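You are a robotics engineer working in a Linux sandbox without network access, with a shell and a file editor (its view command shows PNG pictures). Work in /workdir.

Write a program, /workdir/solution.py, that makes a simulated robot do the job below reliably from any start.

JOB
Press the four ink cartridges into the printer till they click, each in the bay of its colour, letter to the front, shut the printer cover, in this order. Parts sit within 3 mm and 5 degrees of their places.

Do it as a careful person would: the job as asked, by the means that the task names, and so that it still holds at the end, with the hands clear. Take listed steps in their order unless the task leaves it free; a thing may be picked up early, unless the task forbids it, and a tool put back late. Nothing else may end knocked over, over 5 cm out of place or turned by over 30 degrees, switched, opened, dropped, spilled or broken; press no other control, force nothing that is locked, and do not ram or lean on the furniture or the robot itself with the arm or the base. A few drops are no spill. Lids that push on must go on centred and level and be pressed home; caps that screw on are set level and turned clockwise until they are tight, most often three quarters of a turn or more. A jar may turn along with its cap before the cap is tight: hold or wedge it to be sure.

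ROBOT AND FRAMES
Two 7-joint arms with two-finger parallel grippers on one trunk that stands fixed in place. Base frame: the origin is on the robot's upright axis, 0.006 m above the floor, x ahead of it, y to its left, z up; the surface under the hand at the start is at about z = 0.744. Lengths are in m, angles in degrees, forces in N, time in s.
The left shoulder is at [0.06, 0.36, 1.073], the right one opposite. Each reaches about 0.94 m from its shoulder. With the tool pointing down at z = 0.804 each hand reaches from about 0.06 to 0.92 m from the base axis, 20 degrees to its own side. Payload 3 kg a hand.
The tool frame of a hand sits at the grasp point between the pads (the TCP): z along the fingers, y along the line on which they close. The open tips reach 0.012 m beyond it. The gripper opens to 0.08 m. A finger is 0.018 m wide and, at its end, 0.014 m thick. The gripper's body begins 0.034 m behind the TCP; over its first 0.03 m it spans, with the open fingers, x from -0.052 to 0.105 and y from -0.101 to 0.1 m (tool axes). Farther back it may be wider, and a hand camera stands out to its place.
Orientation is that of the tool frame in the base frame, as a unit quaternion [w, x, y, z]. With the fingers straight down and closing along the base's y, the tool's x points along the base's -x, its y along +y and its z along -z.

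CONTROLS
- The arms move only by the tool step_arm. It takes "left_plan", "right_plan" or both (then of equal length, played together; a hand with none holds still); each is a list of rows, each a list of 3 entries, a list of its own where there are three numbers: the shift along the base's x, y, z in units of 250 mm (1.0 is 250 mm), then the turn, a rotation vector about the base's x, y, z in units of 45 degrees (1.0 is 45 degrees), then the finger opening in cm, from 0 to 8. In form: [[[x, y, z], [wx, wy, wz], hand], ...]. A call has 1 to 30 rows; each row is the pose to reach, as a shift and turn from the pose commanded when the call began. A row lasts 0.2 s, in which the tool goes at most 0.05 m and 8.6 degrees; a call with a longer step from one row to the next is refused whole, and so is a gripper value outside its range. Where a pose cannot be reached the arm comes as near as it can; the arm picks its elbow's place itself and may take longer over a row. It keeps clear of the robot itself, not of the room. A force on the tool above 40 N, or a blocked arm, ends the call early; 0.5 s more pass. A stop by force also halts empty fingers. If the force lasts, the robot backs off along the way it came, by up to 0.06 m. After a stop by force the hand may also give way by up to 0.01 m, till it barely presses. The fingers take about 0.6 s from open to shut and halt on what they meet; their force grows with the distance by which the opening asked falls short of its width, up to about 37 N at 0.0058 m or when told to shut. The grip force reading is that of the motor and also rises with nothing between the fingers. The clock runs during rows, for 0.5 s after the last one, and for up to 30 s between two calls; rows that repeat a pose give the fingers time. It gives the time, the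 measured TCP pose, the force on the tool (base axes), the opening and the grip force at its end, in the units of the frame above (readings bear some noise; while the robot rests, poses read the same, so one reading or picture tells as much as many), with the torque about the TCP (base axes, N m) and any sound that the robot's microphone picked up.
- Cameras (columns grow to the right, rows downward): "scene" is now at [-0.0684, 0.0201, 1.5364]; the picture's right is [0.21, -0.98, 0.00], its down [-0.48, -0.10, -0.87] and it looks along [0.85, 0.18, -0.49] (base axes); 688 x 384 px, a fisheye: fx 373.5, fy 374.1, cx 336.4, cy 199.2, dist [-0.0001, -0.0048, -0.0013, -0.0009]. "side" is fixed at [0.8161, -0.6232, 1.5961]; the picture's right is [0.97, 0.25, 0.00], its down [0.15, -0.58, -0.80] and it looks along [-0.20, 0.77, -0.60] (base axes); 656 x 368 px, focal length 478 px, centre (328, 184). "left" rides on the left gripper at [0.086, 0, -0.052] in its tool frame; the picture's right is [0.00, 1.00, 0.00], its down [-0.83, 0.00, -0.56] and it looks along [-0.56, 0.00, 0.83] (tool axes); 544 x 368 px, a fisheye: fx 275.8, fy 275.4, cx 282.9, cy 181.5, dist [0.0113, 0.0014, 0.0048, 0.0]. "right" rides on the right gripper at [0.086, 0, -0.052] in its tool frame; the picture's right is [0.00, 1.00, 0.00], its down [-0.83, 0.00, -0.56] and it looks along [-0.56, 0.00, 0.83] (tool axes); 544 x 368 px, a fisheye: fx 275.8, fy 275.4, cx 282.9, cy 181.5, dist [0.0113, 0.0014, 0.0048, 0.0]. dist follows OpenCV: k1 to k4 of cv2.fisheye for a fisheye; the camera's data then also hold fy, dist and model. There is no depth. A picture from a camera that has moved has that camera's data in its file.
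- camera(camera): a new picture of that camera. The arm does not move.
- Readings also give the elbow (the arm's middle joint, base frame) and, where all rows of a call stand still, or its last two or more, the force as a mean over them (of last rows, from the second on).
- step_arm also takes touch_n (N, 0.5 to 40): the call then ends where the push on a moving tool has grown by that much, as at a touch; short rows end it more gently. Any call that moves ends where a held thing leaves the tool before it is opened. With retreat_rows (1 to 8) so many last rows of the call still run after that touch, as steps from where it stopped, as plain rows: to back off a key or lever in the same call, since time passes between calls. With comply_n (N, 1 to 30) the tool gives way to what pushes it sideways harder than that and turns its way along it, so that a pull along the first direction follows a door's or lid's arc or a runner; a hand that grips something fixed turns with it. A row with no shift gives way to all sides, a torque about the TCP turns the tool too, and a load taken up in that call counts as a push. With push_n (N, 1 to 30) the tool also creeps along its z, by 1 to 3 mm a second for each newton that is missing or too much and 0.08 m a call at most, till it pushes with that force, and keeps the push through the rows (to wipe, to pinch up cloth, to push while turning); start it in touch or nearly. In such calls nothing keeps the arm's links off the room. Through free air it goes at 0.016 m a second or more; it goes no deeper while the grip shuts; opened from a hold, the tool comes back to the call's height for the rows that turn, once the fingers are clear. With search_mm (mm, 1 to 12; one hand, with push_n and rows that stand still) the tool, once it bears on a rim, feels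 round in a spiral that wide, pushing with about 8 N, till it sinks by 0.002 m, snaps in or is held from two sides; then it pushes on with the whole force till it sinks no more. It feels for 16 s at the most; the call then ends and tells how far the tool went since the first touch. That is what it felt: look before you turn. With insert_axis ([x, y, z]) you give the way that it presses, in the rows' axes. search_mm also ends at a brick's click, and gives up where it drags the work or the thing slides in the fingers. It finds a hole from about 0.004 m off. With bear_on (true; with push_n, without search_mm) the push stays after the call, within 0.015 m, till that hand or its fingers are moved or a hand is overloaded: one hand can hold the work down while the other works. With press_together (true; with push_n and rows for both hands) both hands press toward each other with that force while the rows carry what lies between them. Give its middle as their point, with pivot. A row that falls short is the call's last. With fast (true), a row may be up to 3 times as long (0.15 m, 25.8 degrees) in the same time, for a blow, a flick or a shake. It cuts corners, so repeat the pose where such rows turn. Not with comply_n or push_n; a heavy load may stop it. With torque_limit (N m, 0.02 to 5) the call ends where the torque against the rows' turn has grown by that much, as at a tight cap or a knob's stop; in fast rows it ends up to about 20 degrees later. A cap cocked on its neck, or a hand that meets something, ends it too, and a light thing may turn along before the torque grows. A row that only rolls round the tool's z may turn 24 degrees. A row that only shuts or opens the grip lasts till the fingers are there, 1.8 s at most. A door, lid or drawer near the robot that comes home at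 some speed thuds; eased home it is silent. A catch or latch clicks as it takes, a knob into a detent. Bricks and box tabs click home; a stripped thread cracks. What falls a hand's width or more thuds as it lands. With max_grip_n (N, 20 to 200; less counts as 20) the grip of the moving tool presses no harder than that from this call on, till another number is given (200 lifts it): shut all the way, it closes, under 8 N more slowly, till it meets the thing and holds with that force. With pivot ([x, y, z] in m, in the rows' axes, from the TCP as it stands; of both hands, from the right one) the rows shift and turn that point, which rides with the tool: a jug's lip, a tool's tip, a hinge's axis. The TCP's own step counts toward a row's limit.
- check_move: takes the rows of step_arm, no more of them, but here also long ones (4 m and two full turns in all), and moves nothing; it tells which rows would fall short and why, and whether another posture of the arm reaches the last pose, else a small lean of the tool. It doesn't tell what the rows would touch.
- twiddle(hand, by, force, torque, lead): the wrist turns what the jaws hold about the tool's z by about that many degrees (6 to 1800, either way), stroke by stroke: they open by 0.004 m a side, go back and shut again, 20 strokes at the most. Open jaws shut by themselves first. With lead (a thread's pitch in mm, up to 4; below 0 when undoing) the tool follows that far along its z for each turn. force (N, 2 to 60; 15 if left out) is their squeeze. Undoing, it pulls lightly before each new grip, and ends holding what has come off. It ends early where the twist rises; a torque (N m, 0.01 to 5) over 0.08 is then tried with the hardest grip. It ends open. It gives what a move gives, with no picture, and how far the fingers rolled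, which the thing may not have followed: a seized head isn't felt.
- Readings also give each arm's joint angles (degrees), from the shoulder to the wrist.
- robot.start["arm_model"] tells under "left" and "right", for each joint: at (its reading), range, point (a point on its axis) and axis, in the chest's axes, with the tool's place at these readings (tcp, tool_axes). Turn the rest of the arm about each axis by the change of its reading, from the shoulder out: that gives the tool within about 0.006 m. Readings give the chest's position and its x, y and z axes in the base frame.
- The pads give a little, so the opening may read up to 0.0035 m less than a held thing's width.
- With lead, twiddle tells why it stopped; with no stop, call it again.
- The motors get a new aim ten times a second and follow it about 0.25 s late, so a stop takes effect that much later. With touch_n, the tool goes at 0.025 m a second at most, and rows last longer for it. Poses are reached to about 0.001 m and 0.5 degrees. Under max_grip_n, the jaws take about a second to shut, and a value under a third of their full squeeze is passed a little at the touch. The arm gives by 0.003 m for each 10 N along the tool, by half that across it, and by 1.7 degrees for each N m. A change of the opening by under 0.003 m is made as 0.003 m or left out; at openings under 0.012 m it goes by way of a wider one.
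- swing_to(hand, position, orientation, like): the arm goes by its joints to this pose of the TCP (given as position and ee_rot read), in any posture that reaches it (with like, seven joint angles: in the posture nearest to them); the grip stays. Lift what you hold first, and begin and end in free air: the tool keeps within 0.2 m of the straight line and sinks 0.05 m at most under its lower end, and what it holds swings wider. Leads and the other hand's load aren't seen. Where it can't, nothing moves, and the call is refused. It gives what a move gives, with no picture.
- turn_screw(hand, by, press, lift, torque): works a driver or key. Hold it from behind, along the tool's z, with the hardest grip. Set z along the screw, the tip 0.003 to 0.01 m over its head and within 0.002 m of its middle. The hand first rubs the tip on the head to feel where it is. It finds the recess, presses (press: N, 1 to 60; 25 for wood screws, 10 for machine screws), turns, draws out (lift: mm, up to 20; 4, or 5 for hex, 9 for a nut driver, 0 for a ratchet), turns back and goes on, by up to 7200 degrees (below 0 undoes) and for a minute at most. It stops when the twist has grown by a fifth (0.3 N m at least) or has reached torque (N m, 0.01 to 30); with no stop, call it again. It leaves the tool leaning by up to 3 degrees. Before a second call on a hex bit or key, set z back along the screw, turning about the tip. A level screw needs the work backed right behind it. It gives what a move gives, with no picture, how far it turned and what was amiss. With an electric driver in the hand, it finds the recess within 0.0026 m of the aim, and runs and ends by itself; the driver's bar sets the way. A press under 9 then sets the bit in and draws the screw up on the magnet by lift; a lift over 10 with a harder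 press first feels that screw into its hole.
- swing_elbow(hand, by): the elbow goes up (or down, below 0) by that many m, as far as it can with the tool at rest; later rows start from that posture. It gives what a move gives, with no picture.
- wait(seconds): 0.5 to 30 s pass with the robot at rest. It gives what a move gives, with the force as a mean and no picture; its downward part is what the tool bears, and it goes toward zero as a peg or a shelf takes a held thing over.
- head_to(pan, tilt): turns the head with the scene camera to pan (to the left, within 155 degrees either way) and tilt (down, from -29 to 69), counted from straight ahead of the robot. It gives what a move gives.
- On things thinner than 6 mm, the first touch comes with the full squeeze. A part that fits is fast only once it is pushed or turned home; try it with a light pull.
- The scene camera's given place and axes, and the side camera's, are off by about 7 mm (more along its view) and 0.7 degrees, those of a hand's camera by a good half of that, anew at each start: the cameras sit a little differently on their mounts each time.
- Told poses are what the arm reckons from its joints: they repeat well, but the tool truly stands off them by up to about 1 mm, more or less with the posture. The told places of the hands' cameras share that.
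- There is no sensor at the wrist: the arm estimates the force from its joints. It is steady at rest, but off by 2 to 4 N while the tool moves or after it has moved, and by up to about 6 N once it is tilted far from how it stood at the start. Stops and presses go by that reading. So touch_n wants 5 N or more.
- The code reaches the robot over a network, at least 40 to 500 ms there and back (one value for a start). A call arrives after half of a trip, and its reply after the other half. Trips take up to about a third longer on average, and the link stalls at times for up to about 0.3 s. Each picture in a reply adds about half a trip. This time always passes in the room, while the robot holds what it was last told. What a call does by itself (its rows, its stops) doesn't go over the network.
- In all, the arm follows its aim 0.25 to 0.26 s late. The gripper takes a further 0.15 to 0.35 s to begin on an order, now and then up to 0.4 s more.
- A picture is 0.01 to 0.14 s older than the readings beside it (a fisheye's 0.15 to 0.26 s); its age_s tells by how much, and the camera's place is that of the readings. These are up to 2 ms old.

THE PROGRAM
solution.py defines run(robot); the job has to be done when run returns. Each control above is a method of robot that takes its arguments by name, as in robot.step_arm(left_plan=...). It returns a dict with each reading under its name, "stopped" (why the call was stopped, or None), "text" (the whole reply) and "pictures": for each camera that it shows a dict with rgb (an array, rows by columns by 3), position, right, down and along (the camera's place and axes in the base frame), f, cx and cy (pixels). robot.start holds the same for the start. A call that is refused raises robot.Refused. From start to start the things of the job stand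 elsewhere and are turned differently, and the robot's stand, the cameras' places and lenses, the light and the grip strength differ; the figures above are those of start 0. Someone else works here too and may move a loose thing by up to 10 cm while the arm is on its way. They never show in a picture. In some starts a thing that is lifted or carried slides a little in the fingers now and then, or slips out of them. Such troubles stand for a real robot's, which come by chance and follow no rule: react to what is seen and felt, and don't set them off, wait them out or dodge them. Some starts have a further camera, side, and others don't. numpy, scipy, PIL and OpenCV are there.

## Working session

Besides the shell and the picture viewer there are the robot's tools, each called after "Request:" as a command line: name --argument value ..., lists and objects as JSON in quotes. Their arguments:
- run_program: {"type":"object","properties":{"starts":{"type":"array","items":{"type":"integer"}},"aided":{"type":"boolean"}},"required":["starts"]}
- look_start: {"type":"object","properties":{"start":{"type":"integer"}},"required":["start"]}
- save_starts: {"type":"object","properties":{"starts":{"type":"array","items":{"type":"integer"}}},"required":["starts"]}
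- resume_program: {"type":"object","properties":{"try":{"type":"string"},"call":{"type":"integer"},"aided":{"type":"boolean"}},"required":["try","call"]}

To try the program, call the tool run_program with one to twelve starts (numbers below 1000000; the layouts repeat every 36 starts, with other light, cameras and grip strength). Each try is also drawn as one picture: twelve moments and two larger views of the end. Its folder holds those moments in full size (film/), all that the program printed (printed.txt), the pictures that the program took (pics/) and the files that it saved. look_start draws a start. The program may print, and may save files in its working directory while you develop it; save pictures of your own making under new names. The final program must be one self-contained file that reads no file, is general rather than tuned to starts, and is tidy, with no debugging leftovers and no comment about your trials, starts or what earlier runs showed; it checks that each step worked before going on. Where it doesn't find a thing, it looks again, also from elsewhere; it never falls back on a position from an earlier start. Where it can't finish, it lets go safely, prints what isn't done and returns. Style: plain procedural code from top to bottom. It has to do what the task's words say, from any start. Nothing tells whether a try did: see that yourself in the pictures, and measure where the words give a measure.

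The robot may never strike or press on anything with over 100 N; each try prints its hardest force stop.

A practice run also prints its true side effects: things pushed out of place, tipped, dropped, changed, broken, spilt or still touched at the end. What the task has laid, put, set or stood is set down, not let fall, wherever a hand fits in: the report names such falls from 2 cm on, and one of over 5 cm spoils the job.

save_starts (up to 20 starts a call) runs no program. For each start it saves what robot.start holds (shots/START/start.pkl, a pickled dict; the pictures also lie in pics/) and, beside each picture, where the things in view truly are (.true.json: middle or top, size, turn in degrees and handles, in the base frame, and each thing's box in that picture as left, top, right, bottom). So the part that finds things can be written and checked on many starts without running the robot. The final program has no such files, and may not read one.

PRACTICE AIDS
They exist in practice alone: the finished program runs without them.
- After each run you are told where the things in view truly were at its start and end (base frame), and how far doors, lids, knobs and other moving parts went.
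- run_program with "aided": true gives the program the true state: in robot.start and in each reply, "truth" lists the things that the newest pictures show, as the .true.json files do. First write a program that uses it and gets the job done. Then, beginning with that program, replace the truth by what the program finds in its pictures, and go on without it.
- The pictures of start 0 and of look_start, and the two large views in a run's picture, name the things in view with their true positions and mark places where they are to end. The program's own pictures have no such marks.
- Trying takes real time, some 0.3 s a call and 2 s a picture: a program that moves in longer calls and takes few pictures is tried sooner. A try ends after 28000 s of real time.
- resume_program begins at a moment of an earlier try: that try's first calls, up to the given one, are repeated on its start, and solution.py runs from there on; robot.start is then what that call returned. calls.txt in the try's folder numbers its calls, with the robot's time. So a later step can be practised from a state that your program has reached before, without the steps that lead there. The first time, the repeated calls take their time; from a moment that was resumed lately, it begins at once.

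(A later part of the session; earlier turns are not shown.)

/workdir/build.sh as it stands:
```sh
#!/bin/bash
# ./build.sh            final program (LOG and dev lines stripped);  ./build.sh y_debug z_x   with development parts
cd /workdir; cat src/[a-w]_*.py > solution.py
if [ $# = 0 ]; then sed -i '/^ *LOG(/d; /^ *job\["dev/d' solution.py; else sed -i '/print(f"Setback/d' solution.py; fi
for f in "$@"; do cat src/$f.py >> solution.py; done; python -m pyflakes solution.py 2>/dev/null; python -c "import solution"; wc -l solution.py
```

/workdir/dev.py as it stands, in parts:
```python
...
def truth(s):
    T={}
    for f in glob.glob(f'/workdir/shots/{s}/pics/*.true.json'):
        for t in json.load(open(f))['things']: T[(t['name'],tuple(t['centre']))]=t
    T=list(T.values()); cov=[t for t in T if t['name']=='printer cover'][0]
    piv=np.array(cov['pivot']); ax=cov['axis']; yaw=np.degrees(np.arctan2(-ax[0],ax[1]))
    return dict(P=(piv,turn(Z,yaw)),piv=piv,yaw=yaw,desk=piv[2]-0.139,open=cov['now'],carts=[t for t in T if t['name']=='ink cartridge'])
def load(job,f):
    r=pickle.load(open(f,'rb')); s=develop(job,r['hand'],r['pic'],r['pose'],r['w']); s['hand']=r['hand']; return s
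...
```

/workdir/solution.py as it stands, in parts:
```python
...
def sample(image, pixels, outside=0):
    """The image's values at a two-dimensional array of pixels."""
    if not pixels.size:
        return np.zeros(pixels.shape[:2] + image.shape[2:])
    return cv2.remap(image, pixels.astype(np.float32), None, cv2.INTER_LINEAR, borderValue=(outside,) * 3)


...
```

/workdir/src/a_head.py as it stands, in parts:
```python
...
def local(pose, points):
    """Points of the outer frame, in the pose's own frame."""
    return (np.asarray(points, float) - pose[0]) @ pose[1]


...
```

```bash
cd /workdir && cat src/c_see.py; sed -n 1,94p src/d_find.py
```

```text
# ---------------------------------------------------------------- fitting outlines to pictures

def develop(job, hand, picture, tool, width):
    """A hand camera's picture, white-balanced, with the pose of the tool and of the camera."""
    rgb = cv2.GaussianBlur(picture["rgb"].astype(np.float32), (0, 0), 0.7)
    rgb /= np.percentile(rgb, 75, axis=(0, 1)).astype(np.float32)
    return {"rgb": rgb, "lens": picture, "hand": hand, "tool": tool, "width": width,
            "camera": compose(tool, job["mount"][hand])}


def photograph(job, hand):
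    settle(job, hand)
    picture = job["robot"].camera(camera=hand)["pictures"][hand]
    return develop(job, hand, picture, tool_pose(job, hand), grip_width(job, hand))


def project(shot, points):
    """Pixels of points of the base frame in a fisheye picture."""
    lens, seen = shot["lens"], local(shot["camera"], points)
    off_axis = np.hypot(seen[..., 0], seen[..., 1]) + 1e-12
    angle = np.arctan2(off_axis, seen[..., 2])
    scale = angle * np.polyval([*lens["dist"][::-1], 1], angle ** 2) / off_axis
    return seen[..., :2] * scale[..., None] * [lens["f"], lens["fy"]] + [lens["cx"], lens["cy"]]


def sample(image, pixels, outside=0):
    """The image's values at a two-dimensional array of pixels."""
    if not pixels.size:
        return np.zeros(pixels.shape[:2] + image.shape[2:])
    return cv2.remap(image, pixels.astype(np.float32), None, cv2.INTER_LINEAR, borderValue=(outside,) * 3)


def edge(start, end, inward, facing, contrast, rim=False, either_way=False):
    """Samples along an edge, one a row. Inward, the colour changes by contrast; a rim shows only as silhouette."""
    count = max(3, int(np.linalg.norm(np.subtract(end, start)) / 0.003))
    points = np.linspace(start, end, 2 * count + 1)[1::2]
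    return np.hstack([points, np.tile(np.r_[inward, facing, contrast, rim, either_way], (count, 1))])


def rectangle(middle, half, facing, contrast, **kind):
    """The four edges of a rectangle that is square to the axes."""
    first, second = np.eye(3)[np.abs(facing) < 0.5]
    sides = [(sign * across, along) for across, along in ((first, second), (second, first)) for sign in (1, -1)]
    return np.vstack([edge(middle - (inward + along) * half, middle - (inward - along) * half,
                           inward, facing, contrast, **kind) for inward, along in sides])


def in_picture(shot, points):
    pixels = project(shot, points)
    return np.all((pixels > 8) & (pixels < np.array(shot["rgb"].shape[1::-1]) - 8), 1)


def visible(shot, pose, edges):
    toward = unit(local(pose, shot["camera"][0]) - edges[:, :3])
    shown = ((np.sum(toward * edges[:, 6:9], 1) > 0.3 * (1 - edges[:, 12]))
             & (np.sum(toward * edges[:, 3:6], 1) > edges[:, 12] - 1)
             & (np.abs(np.sum(toward * np.cross(edges[:, 3:6], edges[:, 6:9]), 1)) < 0.95))
    return edges[shown & in_picture(shot, place(pose, edges[:, :3]))]


def nudged(pose, change):
    return compose(pose, (change[:3], turn(change[3:], 1)))


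def edge_misses(shot, pose, edges, reach):
    """How far each edge sample lies from the picture's edge, how clear that is, and how the pose moves it."""
    points, inward = edges[:, :3], edges[:, 3:6]
    pixels = project(shot, place(pose, points))
    along = project(shot, place(pose, points + 1e-4 * np.cross(inward, edges[:, 6:9]))) - pixels
    across = unit(along[:, ::-1] * [1, -1])
    across *= np.sign(np.sum(across * (project(shot, place(pose, points + 1e-4 * inward)) - pixels), 1))[:, None]
    steps = np.arange(-reach - 1.5, reach + 1.6, 0.5)
    colours = sample(shot["rgb"], pixels[:, None] + steps[:, None] * across[:, None])
    level = np.einsum("nsc,nc->ns", colours, edges[:, 9:12])
    rise = level[:, 4:] - level[:, :-4]
    rise = np.where(edges[:, [13]], np.abs(rise), rise)
    best = 1 + np.argmax((rise * np.exp(-0.5 * (steps[2:-2] / reach) ** 2))[:, 1:-1], 1)
    before, peak, after = (rise[np.arange(len(rise)), best + k] for k in (-1, 0, 1))
    miss = steps[best + 2] + np.clip(0.25 * (after - before) / np.maximum(2 * peak - before - after, 1e-6), -1, 1)
    clear = np.clip(peak / (0.03 + 0.1 * colours.mean((1, 2))) - 0.3, 0, 1)
    slopes = [np.sum((project(shot, place(nudged(pose, step), points)) - pixels) * across, 1) / 1e-5
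              for step in 1e-5 * np.eye(6)]
    return miss, clear, np.stack(slopes, 1)


def fit(shots, edges, pose, spread, reaches):
    """Refine a pose, known to within spread (shifts, then turns), seeking its edges within reaches of pixels.

    Returns the pose and the share of the edges that the pictures bear out.
    """
    change, support = np.zeros(6), 0.0
    for reach in reaches:
        now = nudged(pose, change)
        shown = [(shot, visible(shot, now, edges)) for shot in shots]
        found = [edge_misses(shot, now, part, reach) for shot, part in shown if len(part)]
        if not found:
            return pose, 0.0
        miss, clear, slopes = (np.concatenate(part) for part in zip(*found))
        stiffness, step = np.diag(4 / np.square(spread)), np.zeros(6)
        for tolerance in (reach, reach / 2, reach / 4):
            weighted = slopes.T * clear / (1 + ((miss - slopes @ step) / tolerance) ** 2)
            step = np.linalg.solve(weighted @ slopes + stiffness, weighted @ miss - stiffness @ change)
        change += step
        support = np.mean(clear * (np.abs(miss - slopes @ step) < 1.2))
    return nudged(pose, change), support


def agreement(shots, edges, positions, axes, gap):
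    """For each position: the edge samples whose two sides, gap apart, show the contrast, less those that don't."""
    total = np.zeros(len(positions))
    points, inward, facing = (edges[:, k:k + 3] @ axes.T for k in (0, 3, 6))
    step = unit(inward - edges[:, [12]] * facing) * gap / 2
    for shot in shots:
        toward = unit(shot["camera"][0] - positions)
        shown = (toward @ facing.T > 0.3 * (1 - edges[:, 12])) & (toward @ inward.T > edges[:, 12] - 1)
        used = shown.any(0)
        if used.any():
            inner, outer = (sample(shot["rgb"], project(shot, positions[:, None] + side[used]), np.nan)
                            for side in (points + step, points - step))
            rise = np.sum((inner - outer) * edges[used, 9:12], 2) / (0.04 + 0.12 * (inner + outer) @ BRIGHT)
            rise = np.where(edges[used, 13], np.abs(rise) - 0.3, rise)
            total += np.nansum((np.tanh(rise) - 0.25) * shown[:, used], 1)
    return total


def best_poses(shots, edges, positions, orientations, gap, count=1):
    """Of all pairs of a position and an orientation, those that agree best with the pictures."""
    scores = np.array([agreement(shots, edges, positions, axes, gap) for axes in orientations])
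    best = []
    while len(best) < count and np.isfinite(scores).any():
        row, column = np.unravel_index(scores.argmax(), scores.shape)
        best.append((positions[column], orientations[row]))
        scores[:, np.linalg.norm(positions - positions[column], axis=1) < 0.011] = -np.inf
    return best


def finger_edges(width):
    """The outline of the dark finger pads, in the tool frame."""
    edges = []
    for side in (1, -1):
        back, front = side * (width / 2 + 0.009), side * (width / 2 + 0.001)
        edges += [edge([0.009, back, -0.005], [0.009, back, 0.01], -side * Y, X, -BRIGHT),
                  edge([0.009, back, -0.005], [-0.009, back, -0.005], -side * Y, -Z, -BRIGHT),
                  edge([0.009, back, 0.01], [0.009, front, 0.01], -Z, X, -BRIGHT),
                  edge([-0.009, back, -0.005], [-0.009, front, -0.005], X, -Z, -BRIGHT)]
    return np.vstack(edges)


def calibrate(job, hand, shots):
    """Find how the camera sits on the hand from the fingers in its pictures. Returns whether they were seen."""
    mount, edges = job["mount"][hand], finger_edges(shots[0]["width"])
    views = [dict(shot, camera=mount) for shot in shots]
    fingers, = best_poses(views, edges, grid(*[np.arange(-0.014, 0.0141, 0.001)] * 3), [np.eye(3)], 0.002)
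    fingers, support = fit(views, edges, fingers, [0.005] * 3 + [0.5] * 3, (3, 2, 2, 2))
    if support < 0.5:
        return False
    job["mount"][hand] = compose(invert(fingers), mount)
    for shot in shots:
        shot["camera"] = compose(shot["tool"], job["mount"][hand])
    return True


# ---------------------------------------------------------------- finding things in pictures

def inked(shots, positions, colour):
    """Which positions have this colour close by in most of the pictures that show them."""
    levels = []
    for shot in shots:
        ink = cv2.dilate(shot["rgb"] @ INK[colour].astype(np.float32), np.ones((7, 7)))
        levels.append(sample(ink, project(shot, positions)[None], np.nan)[0])
    levels = np.array(levels) - (-0.55 if colour == "black" else 0.15)
    return (levels > 0).sum(0) > (levels < 0).sum(0)


def plain(shots, positions):
    """Which positions lie amid an evenly coloured patch in some picture."""
    return np.any([sample(shot["plain"], project(shot, positions)[None])[0] > 0.5 for shot in shots], 0)


def turned(axes, axis, angles):
    return [turn(axis, angle) @ axes for angle in angles]


def carriage_edges():
    """The colour labels and the dark mouths of the bays, from the middle of the magenta label."""
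    edges = []
    for colour, y in BAY_Y.items():
        label = (y - BAY_Y["magenta"]) * Y
        edges += [rectangle(label, [0.009, 0.011, 0], Z, BRIGHT),
                  rectangle(label, [0.0077, 0.0097, 0], Z, INK[colour]),
                  rectangle(label - LABEL_X * X, [0.023, 0.008, 0], Z, -2 * BRIGHT)]
    return np.vstack(edges)


def find_carriage(shot):
    """The pose of the magenta label on the carriage, and the share of the carriage's edges borne out."""
    spots = grid(np.arange(0.45, 1.0, 0.004), np.arange(-0.65, 0.25, 0.004), [DESK + HINGE_HEIGHT + CARRIAGE[2]])
    edges = carriage_edges()
    guesses = best_poses([shot], edges[::2], spots[inked([shot], spots, "magenta")],
                         turned(np.eye(3), Z, range(-32, 33, 4)), 0.005, 3)
    fits = [fit([shot], edges, guess, [0.01] * 3 + [0.1, 0.1, 5], (3, 2, 2, 2)) for guess in guesses]
    return max(fits, key=lambda result: result[1], default=(None, 0.0))


def on_its_side(axes):
    return abs(axes[2, 1]) > 0.55


def upright(axes):
    return axes[2, 2] > 0.7 and not on_its_side(axes)


@functools.cache
def cartridge_edges(colour, side_up=False):
    """The body's silhouette, the white letter plate on its front and the white label on its top.

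    A wide face that is turned up to the light shows its own outline too; otherwise the label counts thrice.
    """
    rims = np.vstack([rectangle(side * HALF, HALF, side, INK[colour], rim=True) for side in (X, -X, Y, -Y, Z, -Z)])
    rims[:, 2] = np.maximum(rims[:, 2], CHAMFER - HALF[2])
    beside_label = (rims[:, 2] > HALF[2] - 0.003) & (rims[:, 0] > -0.007)
    paper = np.maximum(-INK[colour], -0.2)
    plate = rectangle([-HALF[0], 0, 0.015], [0, 0.0064, 0.0064], -X, paper)
    label = rectangle([LABEL_MIDDLE, 0, HALF[2]], [0.0127, 0.0065, 0], Z, paper)
    faces = [rectangle(side * HALF, HALF, side, INK[colour], either_way=True) for side in (Y, -Y)]
    return np.vstack([rims[~beside_label], plate, label, *(faces if side_up else [label, label])])


def cartridge_marks(colour):
    """Short lines from which label, letter plate, chip and key rib stretch away, as far as they show on this colour."""
    paper, rib = np.maximum(-INK[colour], -0.2) * (0.4 if colour == "black" else 1), BAY_Y[colour] / 8
    marks = [edge([-0.005, -0.003, HALF[2]], [-0.005, 0.003, HALF[2]], X, Z, paper),
             edge([-HALF[0], -0.004, 0.006], [-HALF[0], 0.004, 0.006], Z, -X, paper)] * 3
    if colour != "yellow":
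        marks.append(edge([HALF[0], -0.003, -0.002], [HALF[0], 0.003, -0.002], Z, X, paper))
    if colour != "black":
        marks += [edge([0.0235, rib, -0.005], [0.026, rib, -0.005], -Z, side, INK[colour]) for side in (Y, -Y)]
    return np.vstack(marks)


def colours_at(shot, pose, points):
    return sample(shot["rgb"], project(shot, place(pose, points))[None], 1)[0]


def right_way_round(shots, colour, pose):
    """The pose, or one with the same silhouette if that agrees clearly better."""
    alike = [pose] + [(pose[0], pose[1] @ flip) for flip in FLIPS[1:]]
    edges, gaps = cartridge_marks(colour), np.linspace(0.006, 0.03, 10)
    if upright(pose[1]):
        edges, gaps = cartridge_edges(colour), [0.003]
    return max(alike, key=lambda other: 5 * (other is pose) + sum(
        agreement(shots, edges, other[0][None], other[1], gap)[0] for gap in gaps))
```

```bash
cd /workdir && ./build.sh && grep -n 'LOG\|"dev\|pickle\|open(\|truth\|time\.' solution.py; awk 'length>120' solution.py | wc -l; grep -n '#' solution.py | grep -v '# ----' | cut -c1-140; python - <<'E'
import re,random
s=open('solution.py').read()
names=re.findall(r'^def (\w+)',s,re.M)+re.findall(r'^([A-Z_]+) =',s,re.M)
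print('unused:',[n for n in names if len(re.findall(r'\b'+n+r'\b',s))<2])
r=random.SystemRandom(); L=r.sample(range(36),24); print([36*r.randrange(2000,27000)+l for l in L], L)
E
cp solution.py keep/final_028.py; md5sum solution.py
```

```text
1354 solution.py
0
15:DOWN = np.diag([-1.0, 1.0, -1.0])       # fingers down, hand camera toward the robot
18:# The robot.
19:TIP = 0.012                             # finger tips beyond the TCP
20:LENS = np.array([0.0866, 0.0, -0.052])  # hand camera in the tool frame, as drawn
22:HOVER = 0.06                            # height over a grip from which the hand looks and goes down
24:# The printer.
25:HINGE_HEIGHT = 0.139                    # over the desk
26:CARRIAGE = np.array([-0.0734, -0.051, -0.042])   # top of the carriage, amid the four bays
28:LABEL_X = -0.0335                       # colour labels, from the middle of the bays
29:SEATED = 0.031                          # top of a latched cartridge over the carriage
34:# The workplace. What is fixed on the desk is given as boxes in the printer's frame: middle and half sizes.
35:DESK = 0.75                             # rough height, only to begin looking
36:DESK_FRONT = -0.47                      # from the hinge
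42:# The cartridges.
44:LABEL_MIDDLE = 0.008                    # the white label on the top, behind the middle
45:FLIPS = [np.diag(signs) for signs in ([1, 1, 1], [1, -1, -1], [-1, 1, -1], [-1, -1, 1])]   # these keep its shape
46:CHAMFER = 0.0015                        # round the foot
47:HOLDER_FLOOR = 0.005                    # a cartridge in the holder stands this much over the desk
49:# Weights of red, green and blue that bring out each colour.
1093:        failed.append(tool)                 # it stays on the list if the hand does not get there
unused: ['run', 'COVER_HALF_WIDTH']
[847834, 380892, 620959, 102589, 119711, 847910, 327637, 177795, 676819, 726667, 914394, 748634, 215761, 439901, 264596, 144388, 945221, 337740, 713409, 305158, 835134, 316440, 621472, 162683] [34, 12, 31, 25, 11, 2, 1, 27, 19, 7, 30, 14, 13, 17, 32, 28, 5, 24, 33, 22, 6, 0, 4, 35]
ce7b0eca577d15a1e05ade0ace131142  solution.py
```

```bash
cd /workdir && sed -i '/^COVER_HALF_WIDTH/d' src/a_head.py && ./build.sh && cp solution.py keep/final_028.py && md5sum solution.py
```

```text
1353 solution.py
795edb709cbddbe3c61c614073386974  solution.py
```

Request:
run_program --starts '[847834,380892,620959,102589,119711,847910,327637,177795,676819,726667,914394,748634]'

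```text
start 847834: the program ran to its end; ended at 374 s after 200 calls; force stops 0; side effects: none; picture: runs/028_start847834/film.png
truly, at the start (base frame, m): ink cartridge middle [0.666, 0.041, 0.775], turned 130.0 degrees; ink cartridge middle [0.713, -0.014, 0.775], turned 130.0 degrees; ink cartridge middle [0.692, 0.015, 0.775], turned -50.0 degrees; ink cartridge middle [0.601, 0.114, 0.75], turned 124.0 degrees; printer cover middle [0.885, -0.232, 0.95], turned to 120.0 degrees (shut 0.0, open 125.0)
truly, at the end (base frame, m): ink cartridge middle [0.781, -0.267, 0.844], turned -78.0 degrees; ink cartridge middle [0.787, -0.292, 0.843], turned -78.0 degrees; ink cartridge middle [0.792, -0.317, 0.843], turned -78.0 degrees; ink cartridge middle [0.798, -0.343, 0.843], turned -78.0 degrees; printer cover middle [0.772, -0.256, 0.88], turned to -0.0 degrees (shut 0.0, open 125.0)
truly, parts that move: printer cover turns from 0 (shut) to 125 (open) degrees: 120 at the start, -0 to 120.6 on the way, -0 at the end; end desk cable flap turns from 0 (shut) to 95 (open) degrees: -0 at the start, -0 to -0 on the way, -0 at the end
Done.

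start 380892: the program ran to its end; ended at 893 s after 413 calls; force stops 0; side effects: none; picture: runs/028_start380892/film.png
truly, at the start (base frame, m): ink cartridge middle [0.58, 0.118, 0.791], turned 89.0 degrees; ink cartridge middle [0.578, 0.046, 0.791], turned 89.0 degrees; ink cartridge middle [0.582, 0.082, 0.791], turned -91.0 degrees; ink cartridge middle [0.583, 0.154, 0.791], turned -91.0 degrees; printer cover middle [0.763, -0.196, 0.966], turned to 120.0 degrees (shut 0.0, open 125.0)
truly, at the end (base frame, m): ink cartridge middle [0.654, -0.205, 0.859], turned -91.0 degrees; ink cartridge middle [0.653, -0.231, 0.858], turned -91.0 degrees; ink cartridge middle [0.653, -0.257, 0.858], turned -92.0 degrees; ink cartridge middle [0.652, -0.283, 0.858], turned -92.0 degrees; printer cover middle [0.648, -0.193, 0.896], turned to -0.0 degrees (shut 0.0, open 125.0); blue plug middle [0.623, 0.325, 0.764], turned 179.0 degrees; yellow plug middle [0.547, 0.342, 0.764], turned 179.0 degrees
truly, parts that move: printer cover turns from 0 (shut) to 125 (open) degrees: 120 at the start, -0 to 120.6 on the way, -0 at the end; end desk cable flap turns from 0 (shut) to 95 (open) degrees: -0 at the start, -0 to -0 on the way, -0 at the end
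Setback: the yellow cartridge slipped out of the fingers.
Setback: the yellow cartridge slipped out of the fingers.
Setback: the magenta cartridge slipped out of the fingers.
Setback: the magenta cartridge slipped out of the fingers.
Setback: the magenta cartridge slipped out of the fingers.
Setback: the magenta cartridge slipped out of the fingers.
Setback: the magenta cartridge slipped out of the fingers.
Done.

start 620959: the program ran to its end; ended at 380 s after 185 calls; force stops 0; side effects: none; picture: runs/028_start620959/film.png
truly, at the start (base frame, m): ink cartridge middle [0.679, 0.049, 0.781], turned 82.0 degrees; ink cartridge middle [0.669, -0.023, 0.781], turned 82.0 degrees; ink cartridge middle [0.677, 0.012, 0.781], turned -98.0 degrees; ink cartridge middle [0.687, 0.084, 0.781], turned -98.0 degrees; printer cover middle [0.792, -0.334, 0.953], turned to 124.1 degrees (shut 0.0, open 125.0)
truly, at the end (base frame, m): ink cartridge middle [0.679, -0.319, 0.849], turned -104.0 degrees; ink cartridge middle [0.673, -0.344, 0.848], turned -104.0 degrees; ink cartridge middle [0.666, -0.37, 0.848], turned -104.0 degrees; ink cartridge middle [0.66, -0.395, 0.848], turned -104.0 degrees; printer cover middle [0.675, -0.306, 0.886], turned to -0.0 degrees (shut 0.0, open 125.0); inkjet printer middle [0.722, -0.317, 0.816], turned -104.0 degrees
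truly, parts that move: printer cover turns from 0 (shut) to 125 (open) degrees: 124.1 at the start, -0 to 124.7 on the way, -0 at the end; end desk cable flap turns from 0 (shut) to 95 (open) degrees: -0 at the start, -0 to -0 on the way, -0 at the end
Setback: the yellow cartridge slipped out of the fingers.
Done.

start 102589: the program ran to its end; ended at 1168 s after 562 calls; force stops 0; side effects: none; picture: runs/028_start102589/film.png
truly, at the start (base frame, m): ink cartridge middle [0.705, 0.159, 0.775], turned 128.0 degrees; ink cartridge middle [0.749, 0.102, 0.775], turned 128.0 degrees; ink cartridge middle [0.73, 0.132, 0.775], turned -52.0 degrees; ink cartridge middle [0.686, 0.189, 0.775], turned -52.0 degrees; printer cover middle [0.822, -0.125, 0.952], turned to 116.2 degrees (shut 0.0, open 125.0)
truly, at the end (base frame, m): ink cartridge middle [0.722, -0.155, 0.842], turned -80.0 degrees; ink cartridge middle [0.726, -0.181, 0.843], turned -80.0 degrees; ink cartridge middle [0.731, -0.206, 0.842], turned -80.0 degrees; ink cartridge middle [0.735, -0.232, 0.842], turned -80.0 degrees; printer cover middle [0.714, -0.144, 0.88], turned to -0.0 degrees (shut 0.0, open 125.0); blue plug middle [0.59, 0.36, 0.748], turned -170.0 degrees; yellow plug middle [0.513, 0.361, 0.748], turned -170.0 degrees
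truly, parts that move: printer cover turns from 0 (shut) to 125 (open) degrees: 116.2 at the start, -0 to 116.7 on the way, -0 at the end; end desk cable flap turns from 0 (shut) to 95 (open) degrees: -0 at the start, -0 to -0 on the way, -0 at the end
Setback: the yellow cartridge slipped out of the fingers.
Setback: the black cartridge slipped out of the fingers.
Setback: the cyan cartridge slipped out of the fingers.
Setback: the black cartridge slipped out of the fingers.
Setback: the black cartridge slipped out of the fingers.
Setback: the black cartridge slipped out of the fingers.
Setback: the black cartridge slipped out of the fingers.
Setback: the black cartridge slipped out of the fingers.
Setback: the black cartridge slipped out of the fingers.
Done.

start 119711: the program ran to its end; ended at 593 s after 279 calls; force stops 0; side effects: none; picture: runs/028_start119711/film.png
truly, at the start (base frame, m): ink cartridge middle [0.685, 0.25, 0.78], turned 59.0 degrees; ink cartridge middle [0.648, 0.188, 0.78], turned 59.0 degrees; ink cartridge middle [0.669, 0.217, 0.78], turned -121.0 degrees; ink cartridge middle [0.706, 0.279, 0.78], turned -121.0 degrees; printer cover middle [0.793, -0.054, 0.954], turned to 120.0 degrees (shut 0.0, open 125.0)
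truly, at the end (base frame, m): ink cartridge middle [0.684, -0.064, 0.847], turned -91.0 degrees; ink cartridge middle [0.684, -0.09, 0.847], turned -90.0 degrees; ink cartridge middle [0.684, -0.116, 0.847], turned -91.0 degrees; ink cartridge middle [0.683, -0.142, 0.847], turned -91.0 degrees; printer cover middle [0.678, -0.052, 0.884], turned to -0.0 degrees (shut 0.0, open 125.0); blue plug middle [0.648, 0.466, 0.753], turned 179.0 degrees; yellow plug middle [0.572, 0.481, 0.753], turned 179.0 degrees; green plug middle [0.608, 0.395, 0.752], turned 179.0 degrees; red plug middle [0.685, 0.387, 0.752], turned 179.0 degrees
truly, parts that move: printer cover turns from 0 (shut) to 125 (open) degrees: 120 at the start, -0 to 120.6 on the way, -0 at the end; end desk cable flap turns from 0 (shut) to 95 (open) degrees: -0 at the start, -0 to -0 on the way, -0 at the end
Setback: the black cartridge slipped out of the fingers.
Setback: the cyan cartridge slipped out of the fingers.
Done.

start 847910: the program ran to its end; ended at 339 s after 187 calls; force stops 1, the hardest at 40 N; side effects: none; picture: runs/028_start847910/film.png
truly, at the start (base frame, m): ink cartridge middle [0.635, 0.03, 0.789], turned 115.0 degrees; ink cartridge middle [0.666, -0.035, 0.789], turned 115.0 degrees; ink cartridge middle [0.653, -0.001, 0.789], turned -65.0 degrees; ink cartridge middle [0.623, 0.064, 0.789], turned -65.0 degrees; printer cover middle [0.825, -0.249, 0.969], turned to 110.5 degrees (shut 0.0, open 125.0)
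truly, at the end (base frame, m): ink cartridge middle [0.73, -0.271, 0.856], turned -84.0 degrees; ink cartridge middle [0.733, -0.297, 0.856], turned -84.0 degrees; ink cartridge middle [0.735, -0.323, 0.856], turned -84.0 degrees; ink cartridge middle [0.738, -0.349, 0.857], turned -84.0 degrees; printer cover middle [0.722, -0.26, 0.894], turned to -0.0 degrees (shut 0.0, open 125.0); inkjet printer middle [0.77, -0.255, 0.824], turned -84.0 degrees
truly, parts that move: printer cover turns from 0 (shut) to 125 (open) degrees: 110.5 at the start, -0 to 110.8 on the way, -0 at the end; end desk cable flap turns from 0 (shut) to 95 (open) degrees: -0 at the start, -0 to -0 on the way, -0 at the end
Done.

start 327637: the program ran to its end; ended at 301 s after 162 calls; force stops 0; side effects: none; picture: runs/028_start327637/film.png
truly, at the start (base frame, m): ink cartridge middle [0.565, 0.132, 0.778], turned 80.0 degrees; ink cartridge middle [0.553, 0.061, 0.778], turned 80.0 degrees; ink cartridge middle [0.562, 0.096, 0.778], turned -100.0 degrees; ink cartridge middle [0.574, 0.167, 0.778], turned -100.0 degrees; printer cover middle [0.736, -0.222, 0.955], turned to 116.8 degrees (shut 0.0, open 125.0)
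truly, at the end (base frame, m): ink cartridge middle [0.631, -0.226, 0.845], turned -95.0 degrees; ink cartridge middle [0.629, -0.252, 0.845], turned -94.0 degrees; ink cartridge middle [0.627, -0.278, 0.845], turned -94.0 degrees; ink cartridge middle [0.625, -0.304, 0.845], turned -95.0 degrees; printer cover middle [0.625, -0.214, 0.883], turned to -0.0 degrees (shut 0.0, open 125.0)
truly, parts that move: printer cover turns from 0 (shut) to 125 (open) degrees: 116.8 at the start, -0 to 117.3 on the way, -0 at the end; end desk cable flap turns from 0 (shut) to 95 (open) degrees: -0 at the start, -0 to -0 on the way, -0 at the end
Done.

start 177795: the program ran to its end; ended at 378 s after 176 calls; force stops 0; side effects: none; picture: runs/028_start177795/film.png
truly, at the start (base frame, m): ink cartridge middle [0.775, 0.106, 0.778], turned -85.0 degrees; ink cartridge middle [0.585, -0.026, 0.783], turned 73.0 degrees; ink cartridge middle [0.599, 0.007, 0.783], turned -107.0 degrees; ink cartridge middle [0.62, 0.076, 0.783], turned -107.0 degrees; printer cover middle [0.785, -0.267, 0.965], turned to 105.7 degrees (shut 0.0, open 125.0)
truly, at the end (base frame, m): ink cartridge middle [0.694, -0.26, 0.85], turned -102.0 degrees; ink cartridge middle [0.689, -0.285, 0.85], turned -102.0 degrees; ink cartridge middle [0.683, -0.311, 0.85], turned -102.0 degrees; ink cartridge middle [0.678, -0.336, 0.85], turned -102.0 degrees; printer cover middle [0.69, -0.247, 0.887], turned to -0.0 degrees (shut 0.0, open 125.0); inkjet printer middle [0.737, -0.257, 0.817], turned -102.0 degrees
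truly, parts that move: printer cover turns from 0 (shut) to 125 (open) degrees: 105.7 at the start, 0 to 106.1 on the way, -0 at the end; end desk cable flap turns from 0 (shut) to 95 (open) degrees: -0 at the start, -0 to -0 on the way, -0 at the end
Done.

start 676819: the program ran to its end; ended at 360 s after 185 calls; force stops 0; side effects: none; picture: runs/028_start676819/film.png
truly, at the start (base frame, m): ink cartridge middle [0.565, 0.17, 0.792], turned 124.0 degrees; ink cartridge middle [0.605, 0.11, 0.792], turned 124.0 degrees; ink cartridge middle [0.587, 0.142, 0.792], turned -56.0 degrees; ink cartridge middle [0.547, 0.201, 0.792], turned -56.0 degrees; printer cover middle [0.733, -0.144, 0.97], turned to 115.6 degrees (shut 0.0, open 125.0)
truly, at the end (base frame, m): ink cartridge middle [0.63, -0.15, 0.859], turned -93.0 degrees; ink cartridge middle [0.628, -0.176, 0.859], turned -93.0 degrees; ink cartridge middle [0.627, -0.202, 0.859], turned -93.0 degrees; ink cartridge middle [0.625, -0.228, 0.859], turned -93.0 degrees; printer cover middle [0.624, -0.138, 0.896], turned to -0.0 degrees (shut 0.0, open 125.0); blue plug middle [0.617, 0.381, 0.765], turned 177.0 degrees; yellow plug middle [0.542, 0.4, 0.765], turned 177.0 degrees; red plug middle [0.65, 0.301, 0.764], turned 177.0 degrees
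truly, parts that move: printer cover turns from 0 (shut) to 125 (open) degrees: 115.6 at the start, -0 to 116.1 on the way, -0 at the end; end desk cable flap turns from 0 (shut) to 95 (open) degrees: -0 at the start, -0 to -0 on the way, -0 at the end
Done.

start 726667: the program ran to its end; ended at 484 s after 242 calls; force stops 0; side effects: none; picture: runs/028_start726667/film.png
truly, at the start (base frame, m): ink cartridge middle [0.675, 0.064, 0.787], turned 82.0 degrees; ink cartridge middle [0.665, -0.007, 0.787], turned 82.0 degrees; ink cartridge middle [0.673, 0.028, 0.787], turned -98.0 degrees; ink cartridge middle [0.772, 0.018, 0.762], turned 17.0 degrees; printer cover middle [0.81, -0.262, 0.966], turned to 112.8 degrees (shut 0.0, open 125.0)
truly, at the end (base frame, m): ink cartridge middle [0.71, -0.257, 0.854], turned -100.0 degrees; ink cartridge middle [0.706, -0.282, 0.855], turned -99.0 degrees; ink cartridge middle [0.701, -0.308, 0.855], turned -100.0 degrees; ink cartridge middle [0.697, -0.333, 0.854], turned -100.0 degrees; printer cover middle [0.706, -0.244, 0.891], turned to -0.0 degrees (shut 0.0, open 125.0); inkjet printer middle [0.753, -0.252, 0.822], turned -100.0 degrees; yellow plug middle [0.687, 0.3, 0.76], turned 170.0 degrees
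truly, parts that move: printer cover turns from 0 (shut) to 125 (open) degrees: 112.8 at the start, -0 to 113.3 on the way, -0 at the end; end desk cable flap turns from 0 (shut) to 95 (open) degrees: -0 at the start, -0 to -0 on the way, -0 at the end
Setback: the black cartridge slipped out of the fingers.
Done.

start 914394: the program ran to its end; ended at 965 s after 464 calls; force stops 0; side effects: none; picture: runs/028_start914394/film.png
truly, at the start (base frame, m): ink cartridge middle [0.567, 0.181, 0.785], turned 112.0 degrees; ink cartridge middle [0.595, 0.114, 0.785], turned 112.0 degrees; ink cartridge middle [0.584, 0.149, 0.785], turned -68.0 degrees; ink cartridge middle [0.557, 0.215, 0.785], turned -68.0 degrees; printer cover middle [0.833, -0.111, 0.96], turned to 120.0 degrees (shut 0.0, open 125.0)
truly, at the end (base frame, m): ink cartridge middle [0.724, -0.111, 0.852], turned -96.0 degrees; ink cartridge middle [0.721, -0.137, 0.853], turned -97.0 degrees; ink cartridge middle [0.718, -0.162, 0.853], turned -97.0 degrees; ink cartridge middle [0.715, -0.188, 0.852], turned -96.0 degrees; printer cover middle [0.719, -0.098, 0.89], turned to -0.0 degrees (shut 0.0, open 125.0); yellow plug middle [0.668, 0.444, 0.759], turned 174.0 degrees; blue plug middle [0.741, 0.42, 0.759], turned 174.0 degrees
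truly, parts that move: printer cover turns from 0 (shut) to 125 (open) degrees: 120 at the start, -0 to 120.6 on the way, -0 at the end; end desk cable flap turns from 0 (shut) to 95 (open) degrees: -0 at the start, -0 to -0 on the way, -0 at the end
Setback: the black cartridge slipped out of the fingers.
Setback: the cyan cartridge slipped out of the fingers.
Setback: the cyan cartridge slipped out of the fingers.
Setback: the black cartridge slipped out of the fingers.
Setback: the black cartridge slipped out of the fingers.
Setback: the black cartridge is no longer where it was seen.
Setback: the black cartridge slipped out of the fingers.
Setback: the black cartridge slipped out of the fingers.
Done.

start 748634: the program ran to its end; ended at 772 s after 445 calls; force stops 0; side effects: none; picture: runs/028_start748634/film.png
truly, at the start (base frame, m): ink cartridge middle [0.62, 0.236, 0.777], turned 100.0 degrees; ink cartridge middle [0.632, 0.165, 0.777], turned 100.0 degrees; ink cartridge middle [0.629, 0.201, 0.777], turned -80.0 degrees; ink cartridge middle [0.475, 0.294, 0.752], turned -176.0 degrees; printer cover middle [0.822, -0.038, 0.949], turned to 124.3 degrees (shut 0.0, open 125.0)
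truly, at the end (base frame, m): ink cartridge middle [0.712, -0.069, 0.844], turned -81.0 degrees; ink cartridge middle [0.717, -0.094, 0.845], turned -80.0 degrees; ink cartridge middle [0.721, -0.12, 0.844], turned -80.0 degrees; ink cartridge middle [0.055, -0.18, 0.054], turned 176.0 degrees; printer cover middle [0.823, -0.038, 0.949], turned to 124.8 degrees (shut 0.0, open 125.0); blue plug middle [0.58, 0.445, 0.75], turned -170.0 degrees; red plug middle [0.631, 0.375, 0.749], turned -170.0 degrees; yellow plug middle [0.502, 0.447, 0.75], turned -170.0 degrees; green plug middle [0.553, 0.369, 0.749], turned -170.0 degrees
truly, parts that move: printer cover turns from 0 (shut) to 125 (open) degrees: 124.3 at the start, 124.3 to 124.8 on the way, 124.8 at the end; end desk cable flap turns from 0 (shut) to 95 (open) degrees: -0 at the start, -0 to -0 on the way, -0 at the end
Setback: the magenta cartridge slipped out of the fingers.
Setback: the cyan cartridge slipped out of the fingers.
Setback: the yellow cartridge slipped out of the fingers.
Setback: the yellow cartridge was not found.
Setback: the yellow cartridge was not found.
Setback: the yellow cartridge was not found.
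Setback: the yellow cartridge is no longer where it was seen.
Setback: the yellow cartridge was not found.
Not done: the yellow cartridge is not in its bay.
Not done: the cover is not shut, as the yellow cartridge was not found.
```

```bash
cd /workdir; python - <<'E'
import cv2,glob,numpy as np,json
ims=[]
for d in sorted(glob.glob('runs/028_*')):
    f=sorted(glob.glob(d+'/pics/*_right.png'))[-1]; im=cv2.imread(f)
    if '748634' in d: continue
    c=im[40:200,200:370]; c=cv2.resize(c,None,fx=2.4,fy=2.4,interpolation=cv2.INTER_CUBIC)[::-1,::-1]
    c=np.clip(255*(c/np.percentile(c,99))**0.7,0,255).astype(np.uint8).copy(); cv2.putText(c,d[14:],(4,18),0,0.6,(0,255,0),2); ims.append(c)
ims.append(np.zeros_like(ims[0]))
cv2.imwrite('v/a.png',np.vstack([np.hstack(ims[k:k+4]) for k in (0,4,8)]))
E
grep camera runs/028_start748634/calls.txt | head -45 | awk '{printf "%s@%s ", $1,$2}'; ls runs/028_start748634/film
```

```text
4@7.0 7@10.8 10@13.7 14@23.1 17@26.7 20@29.8 23@32.8 30@57.4 39@75.2 43@80.0 47@83.8 59@104.7 70@125.0 73@129.0 76@132.8 79@135.8 82@144.2 90@158.2 99@178.1 111@201.4 114@204.7 117@207.7 120@210.9 126@229.3 134@243.2 138@248.0 142@251.8 153@272.6 164@295.4 167@298.9 170@301.9 173@305.1 177@318.7 180@322.9 183@326.6 189@338.4 192@342.1 195@345.5 198@349.5 201@353.3 204@357.0 208@374.2 216@386.6 224@401.6 234@423.2 00_0s.png
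01_25s.png
02_73s.png
03_100s.png
04_128s.png
05_181s.png
06_232s.png
07_322s.png
08_411s.png
09_507s.png
10_700s.png
11_772s.png
```

View /workdir/v/a.png

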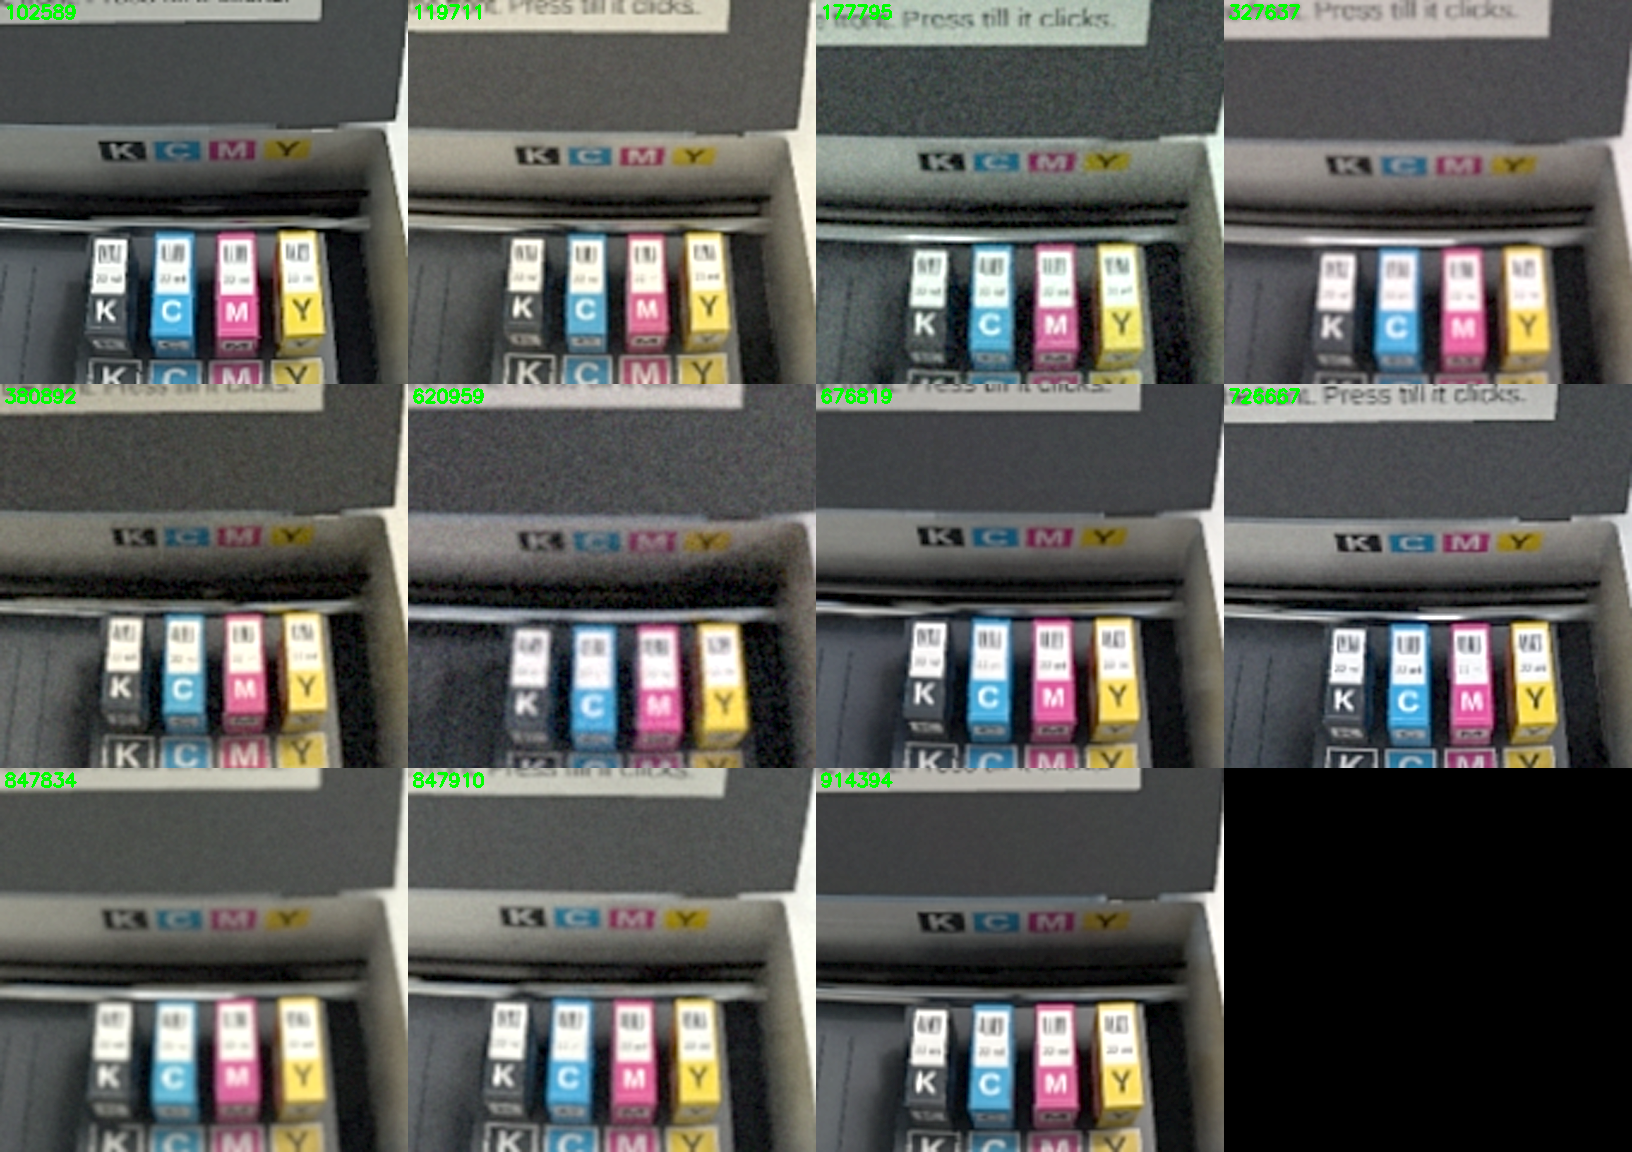

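View /workdir/runs/028_start748634/film.png

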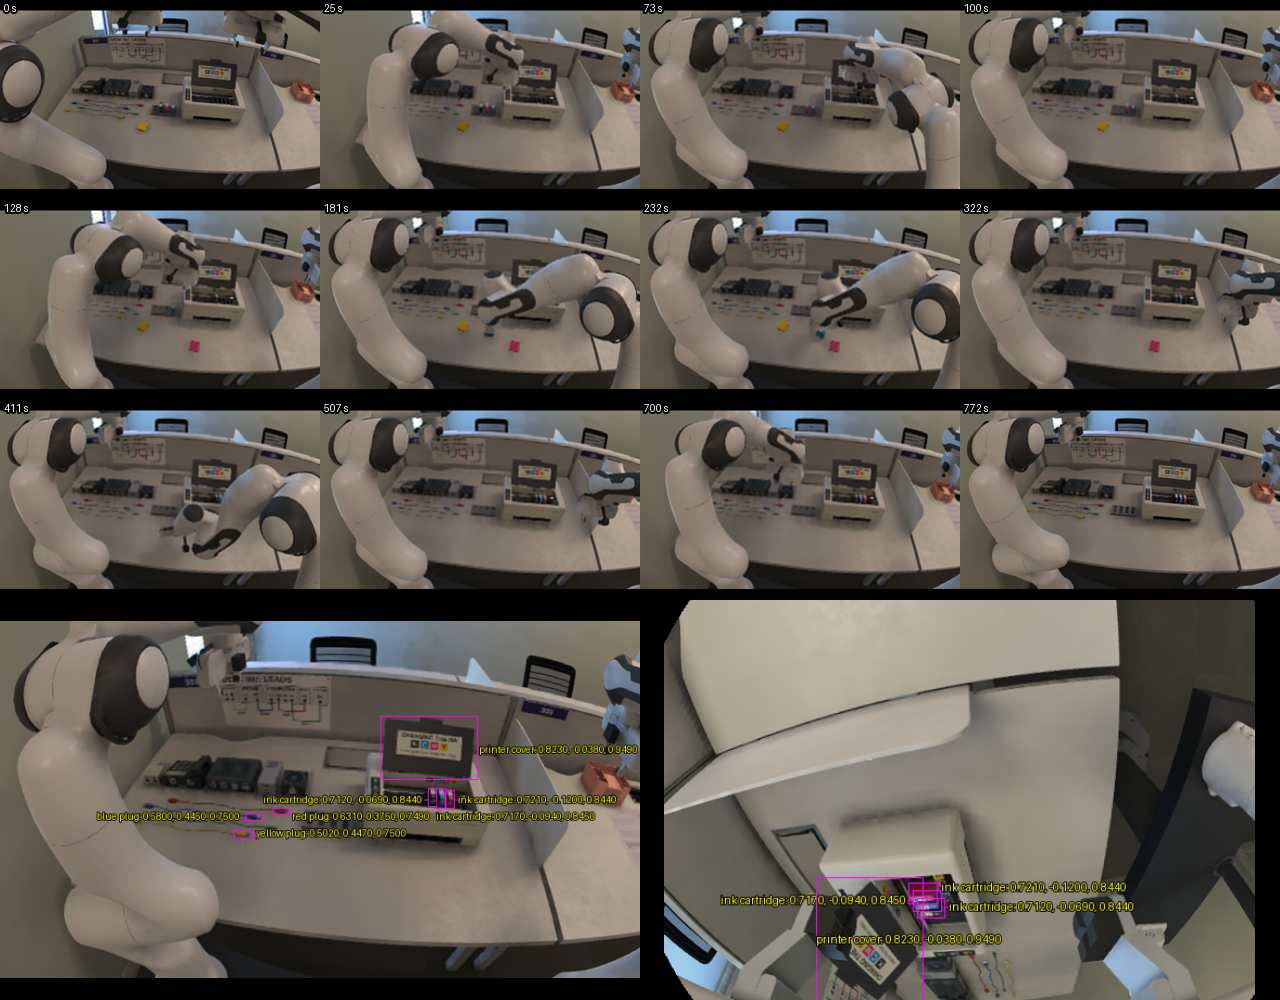

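```bash
cd /workdir && sed -n 150,166p runs/028_start748634/calls.txt; ls runs/028_start748634/pics | grep '^1[0-6]' | grep png | tr '\n' ' '; python - <<'E'
from dev import *
P=truth(14)['P']
for f in ('153_left','153_right'):
    try: j=json.load(open(f'runs/028_start748634/pics/{f}.json')); print(f, local(P,j['position']), P[1].T@j['along'], P[1].T@j['right'])
    except Exception as e: pass
print('floor',local(P,[0.055,-0.18,0.054]), '3614', local(P,[0.205,-0.09,0.054]), 'yellow', local(P,[0.475,0.294,0.752]))
E
```

```text
150 267.0 s step_arm
151 271.4 s step_arm
152 272.6 s wait
153 272.6 s camera
154 273.5 s step_arm
155 275.1 s step_arm
156 278.0 s step_arm
157 279.6 s step_arm
158 281.4 s step_arm
159 288.3 s step_arm
160 289.4 s wait
161 290.4 s step_arm
162 294.2 s step_arm
163 295.4 s wait
164 295.4 s camera
165 297.7 s step_arm
166 298.8 s wait
102_left.png 111_left.png 122_right.png 136_left.png 140_left.png 143_left.png 146_left.png 153_right.png 162_right.png 167_right.png 153_right [-0.33  0.11  0.03] [ 0.28  0.49 -0.83] [-0.86  0.5   0.  ]
floor [-0.74 -0.01 -0.83] 3614 [-0.58  0.05 -0.83] yellow [-0.24  0.39 -0.13]
```

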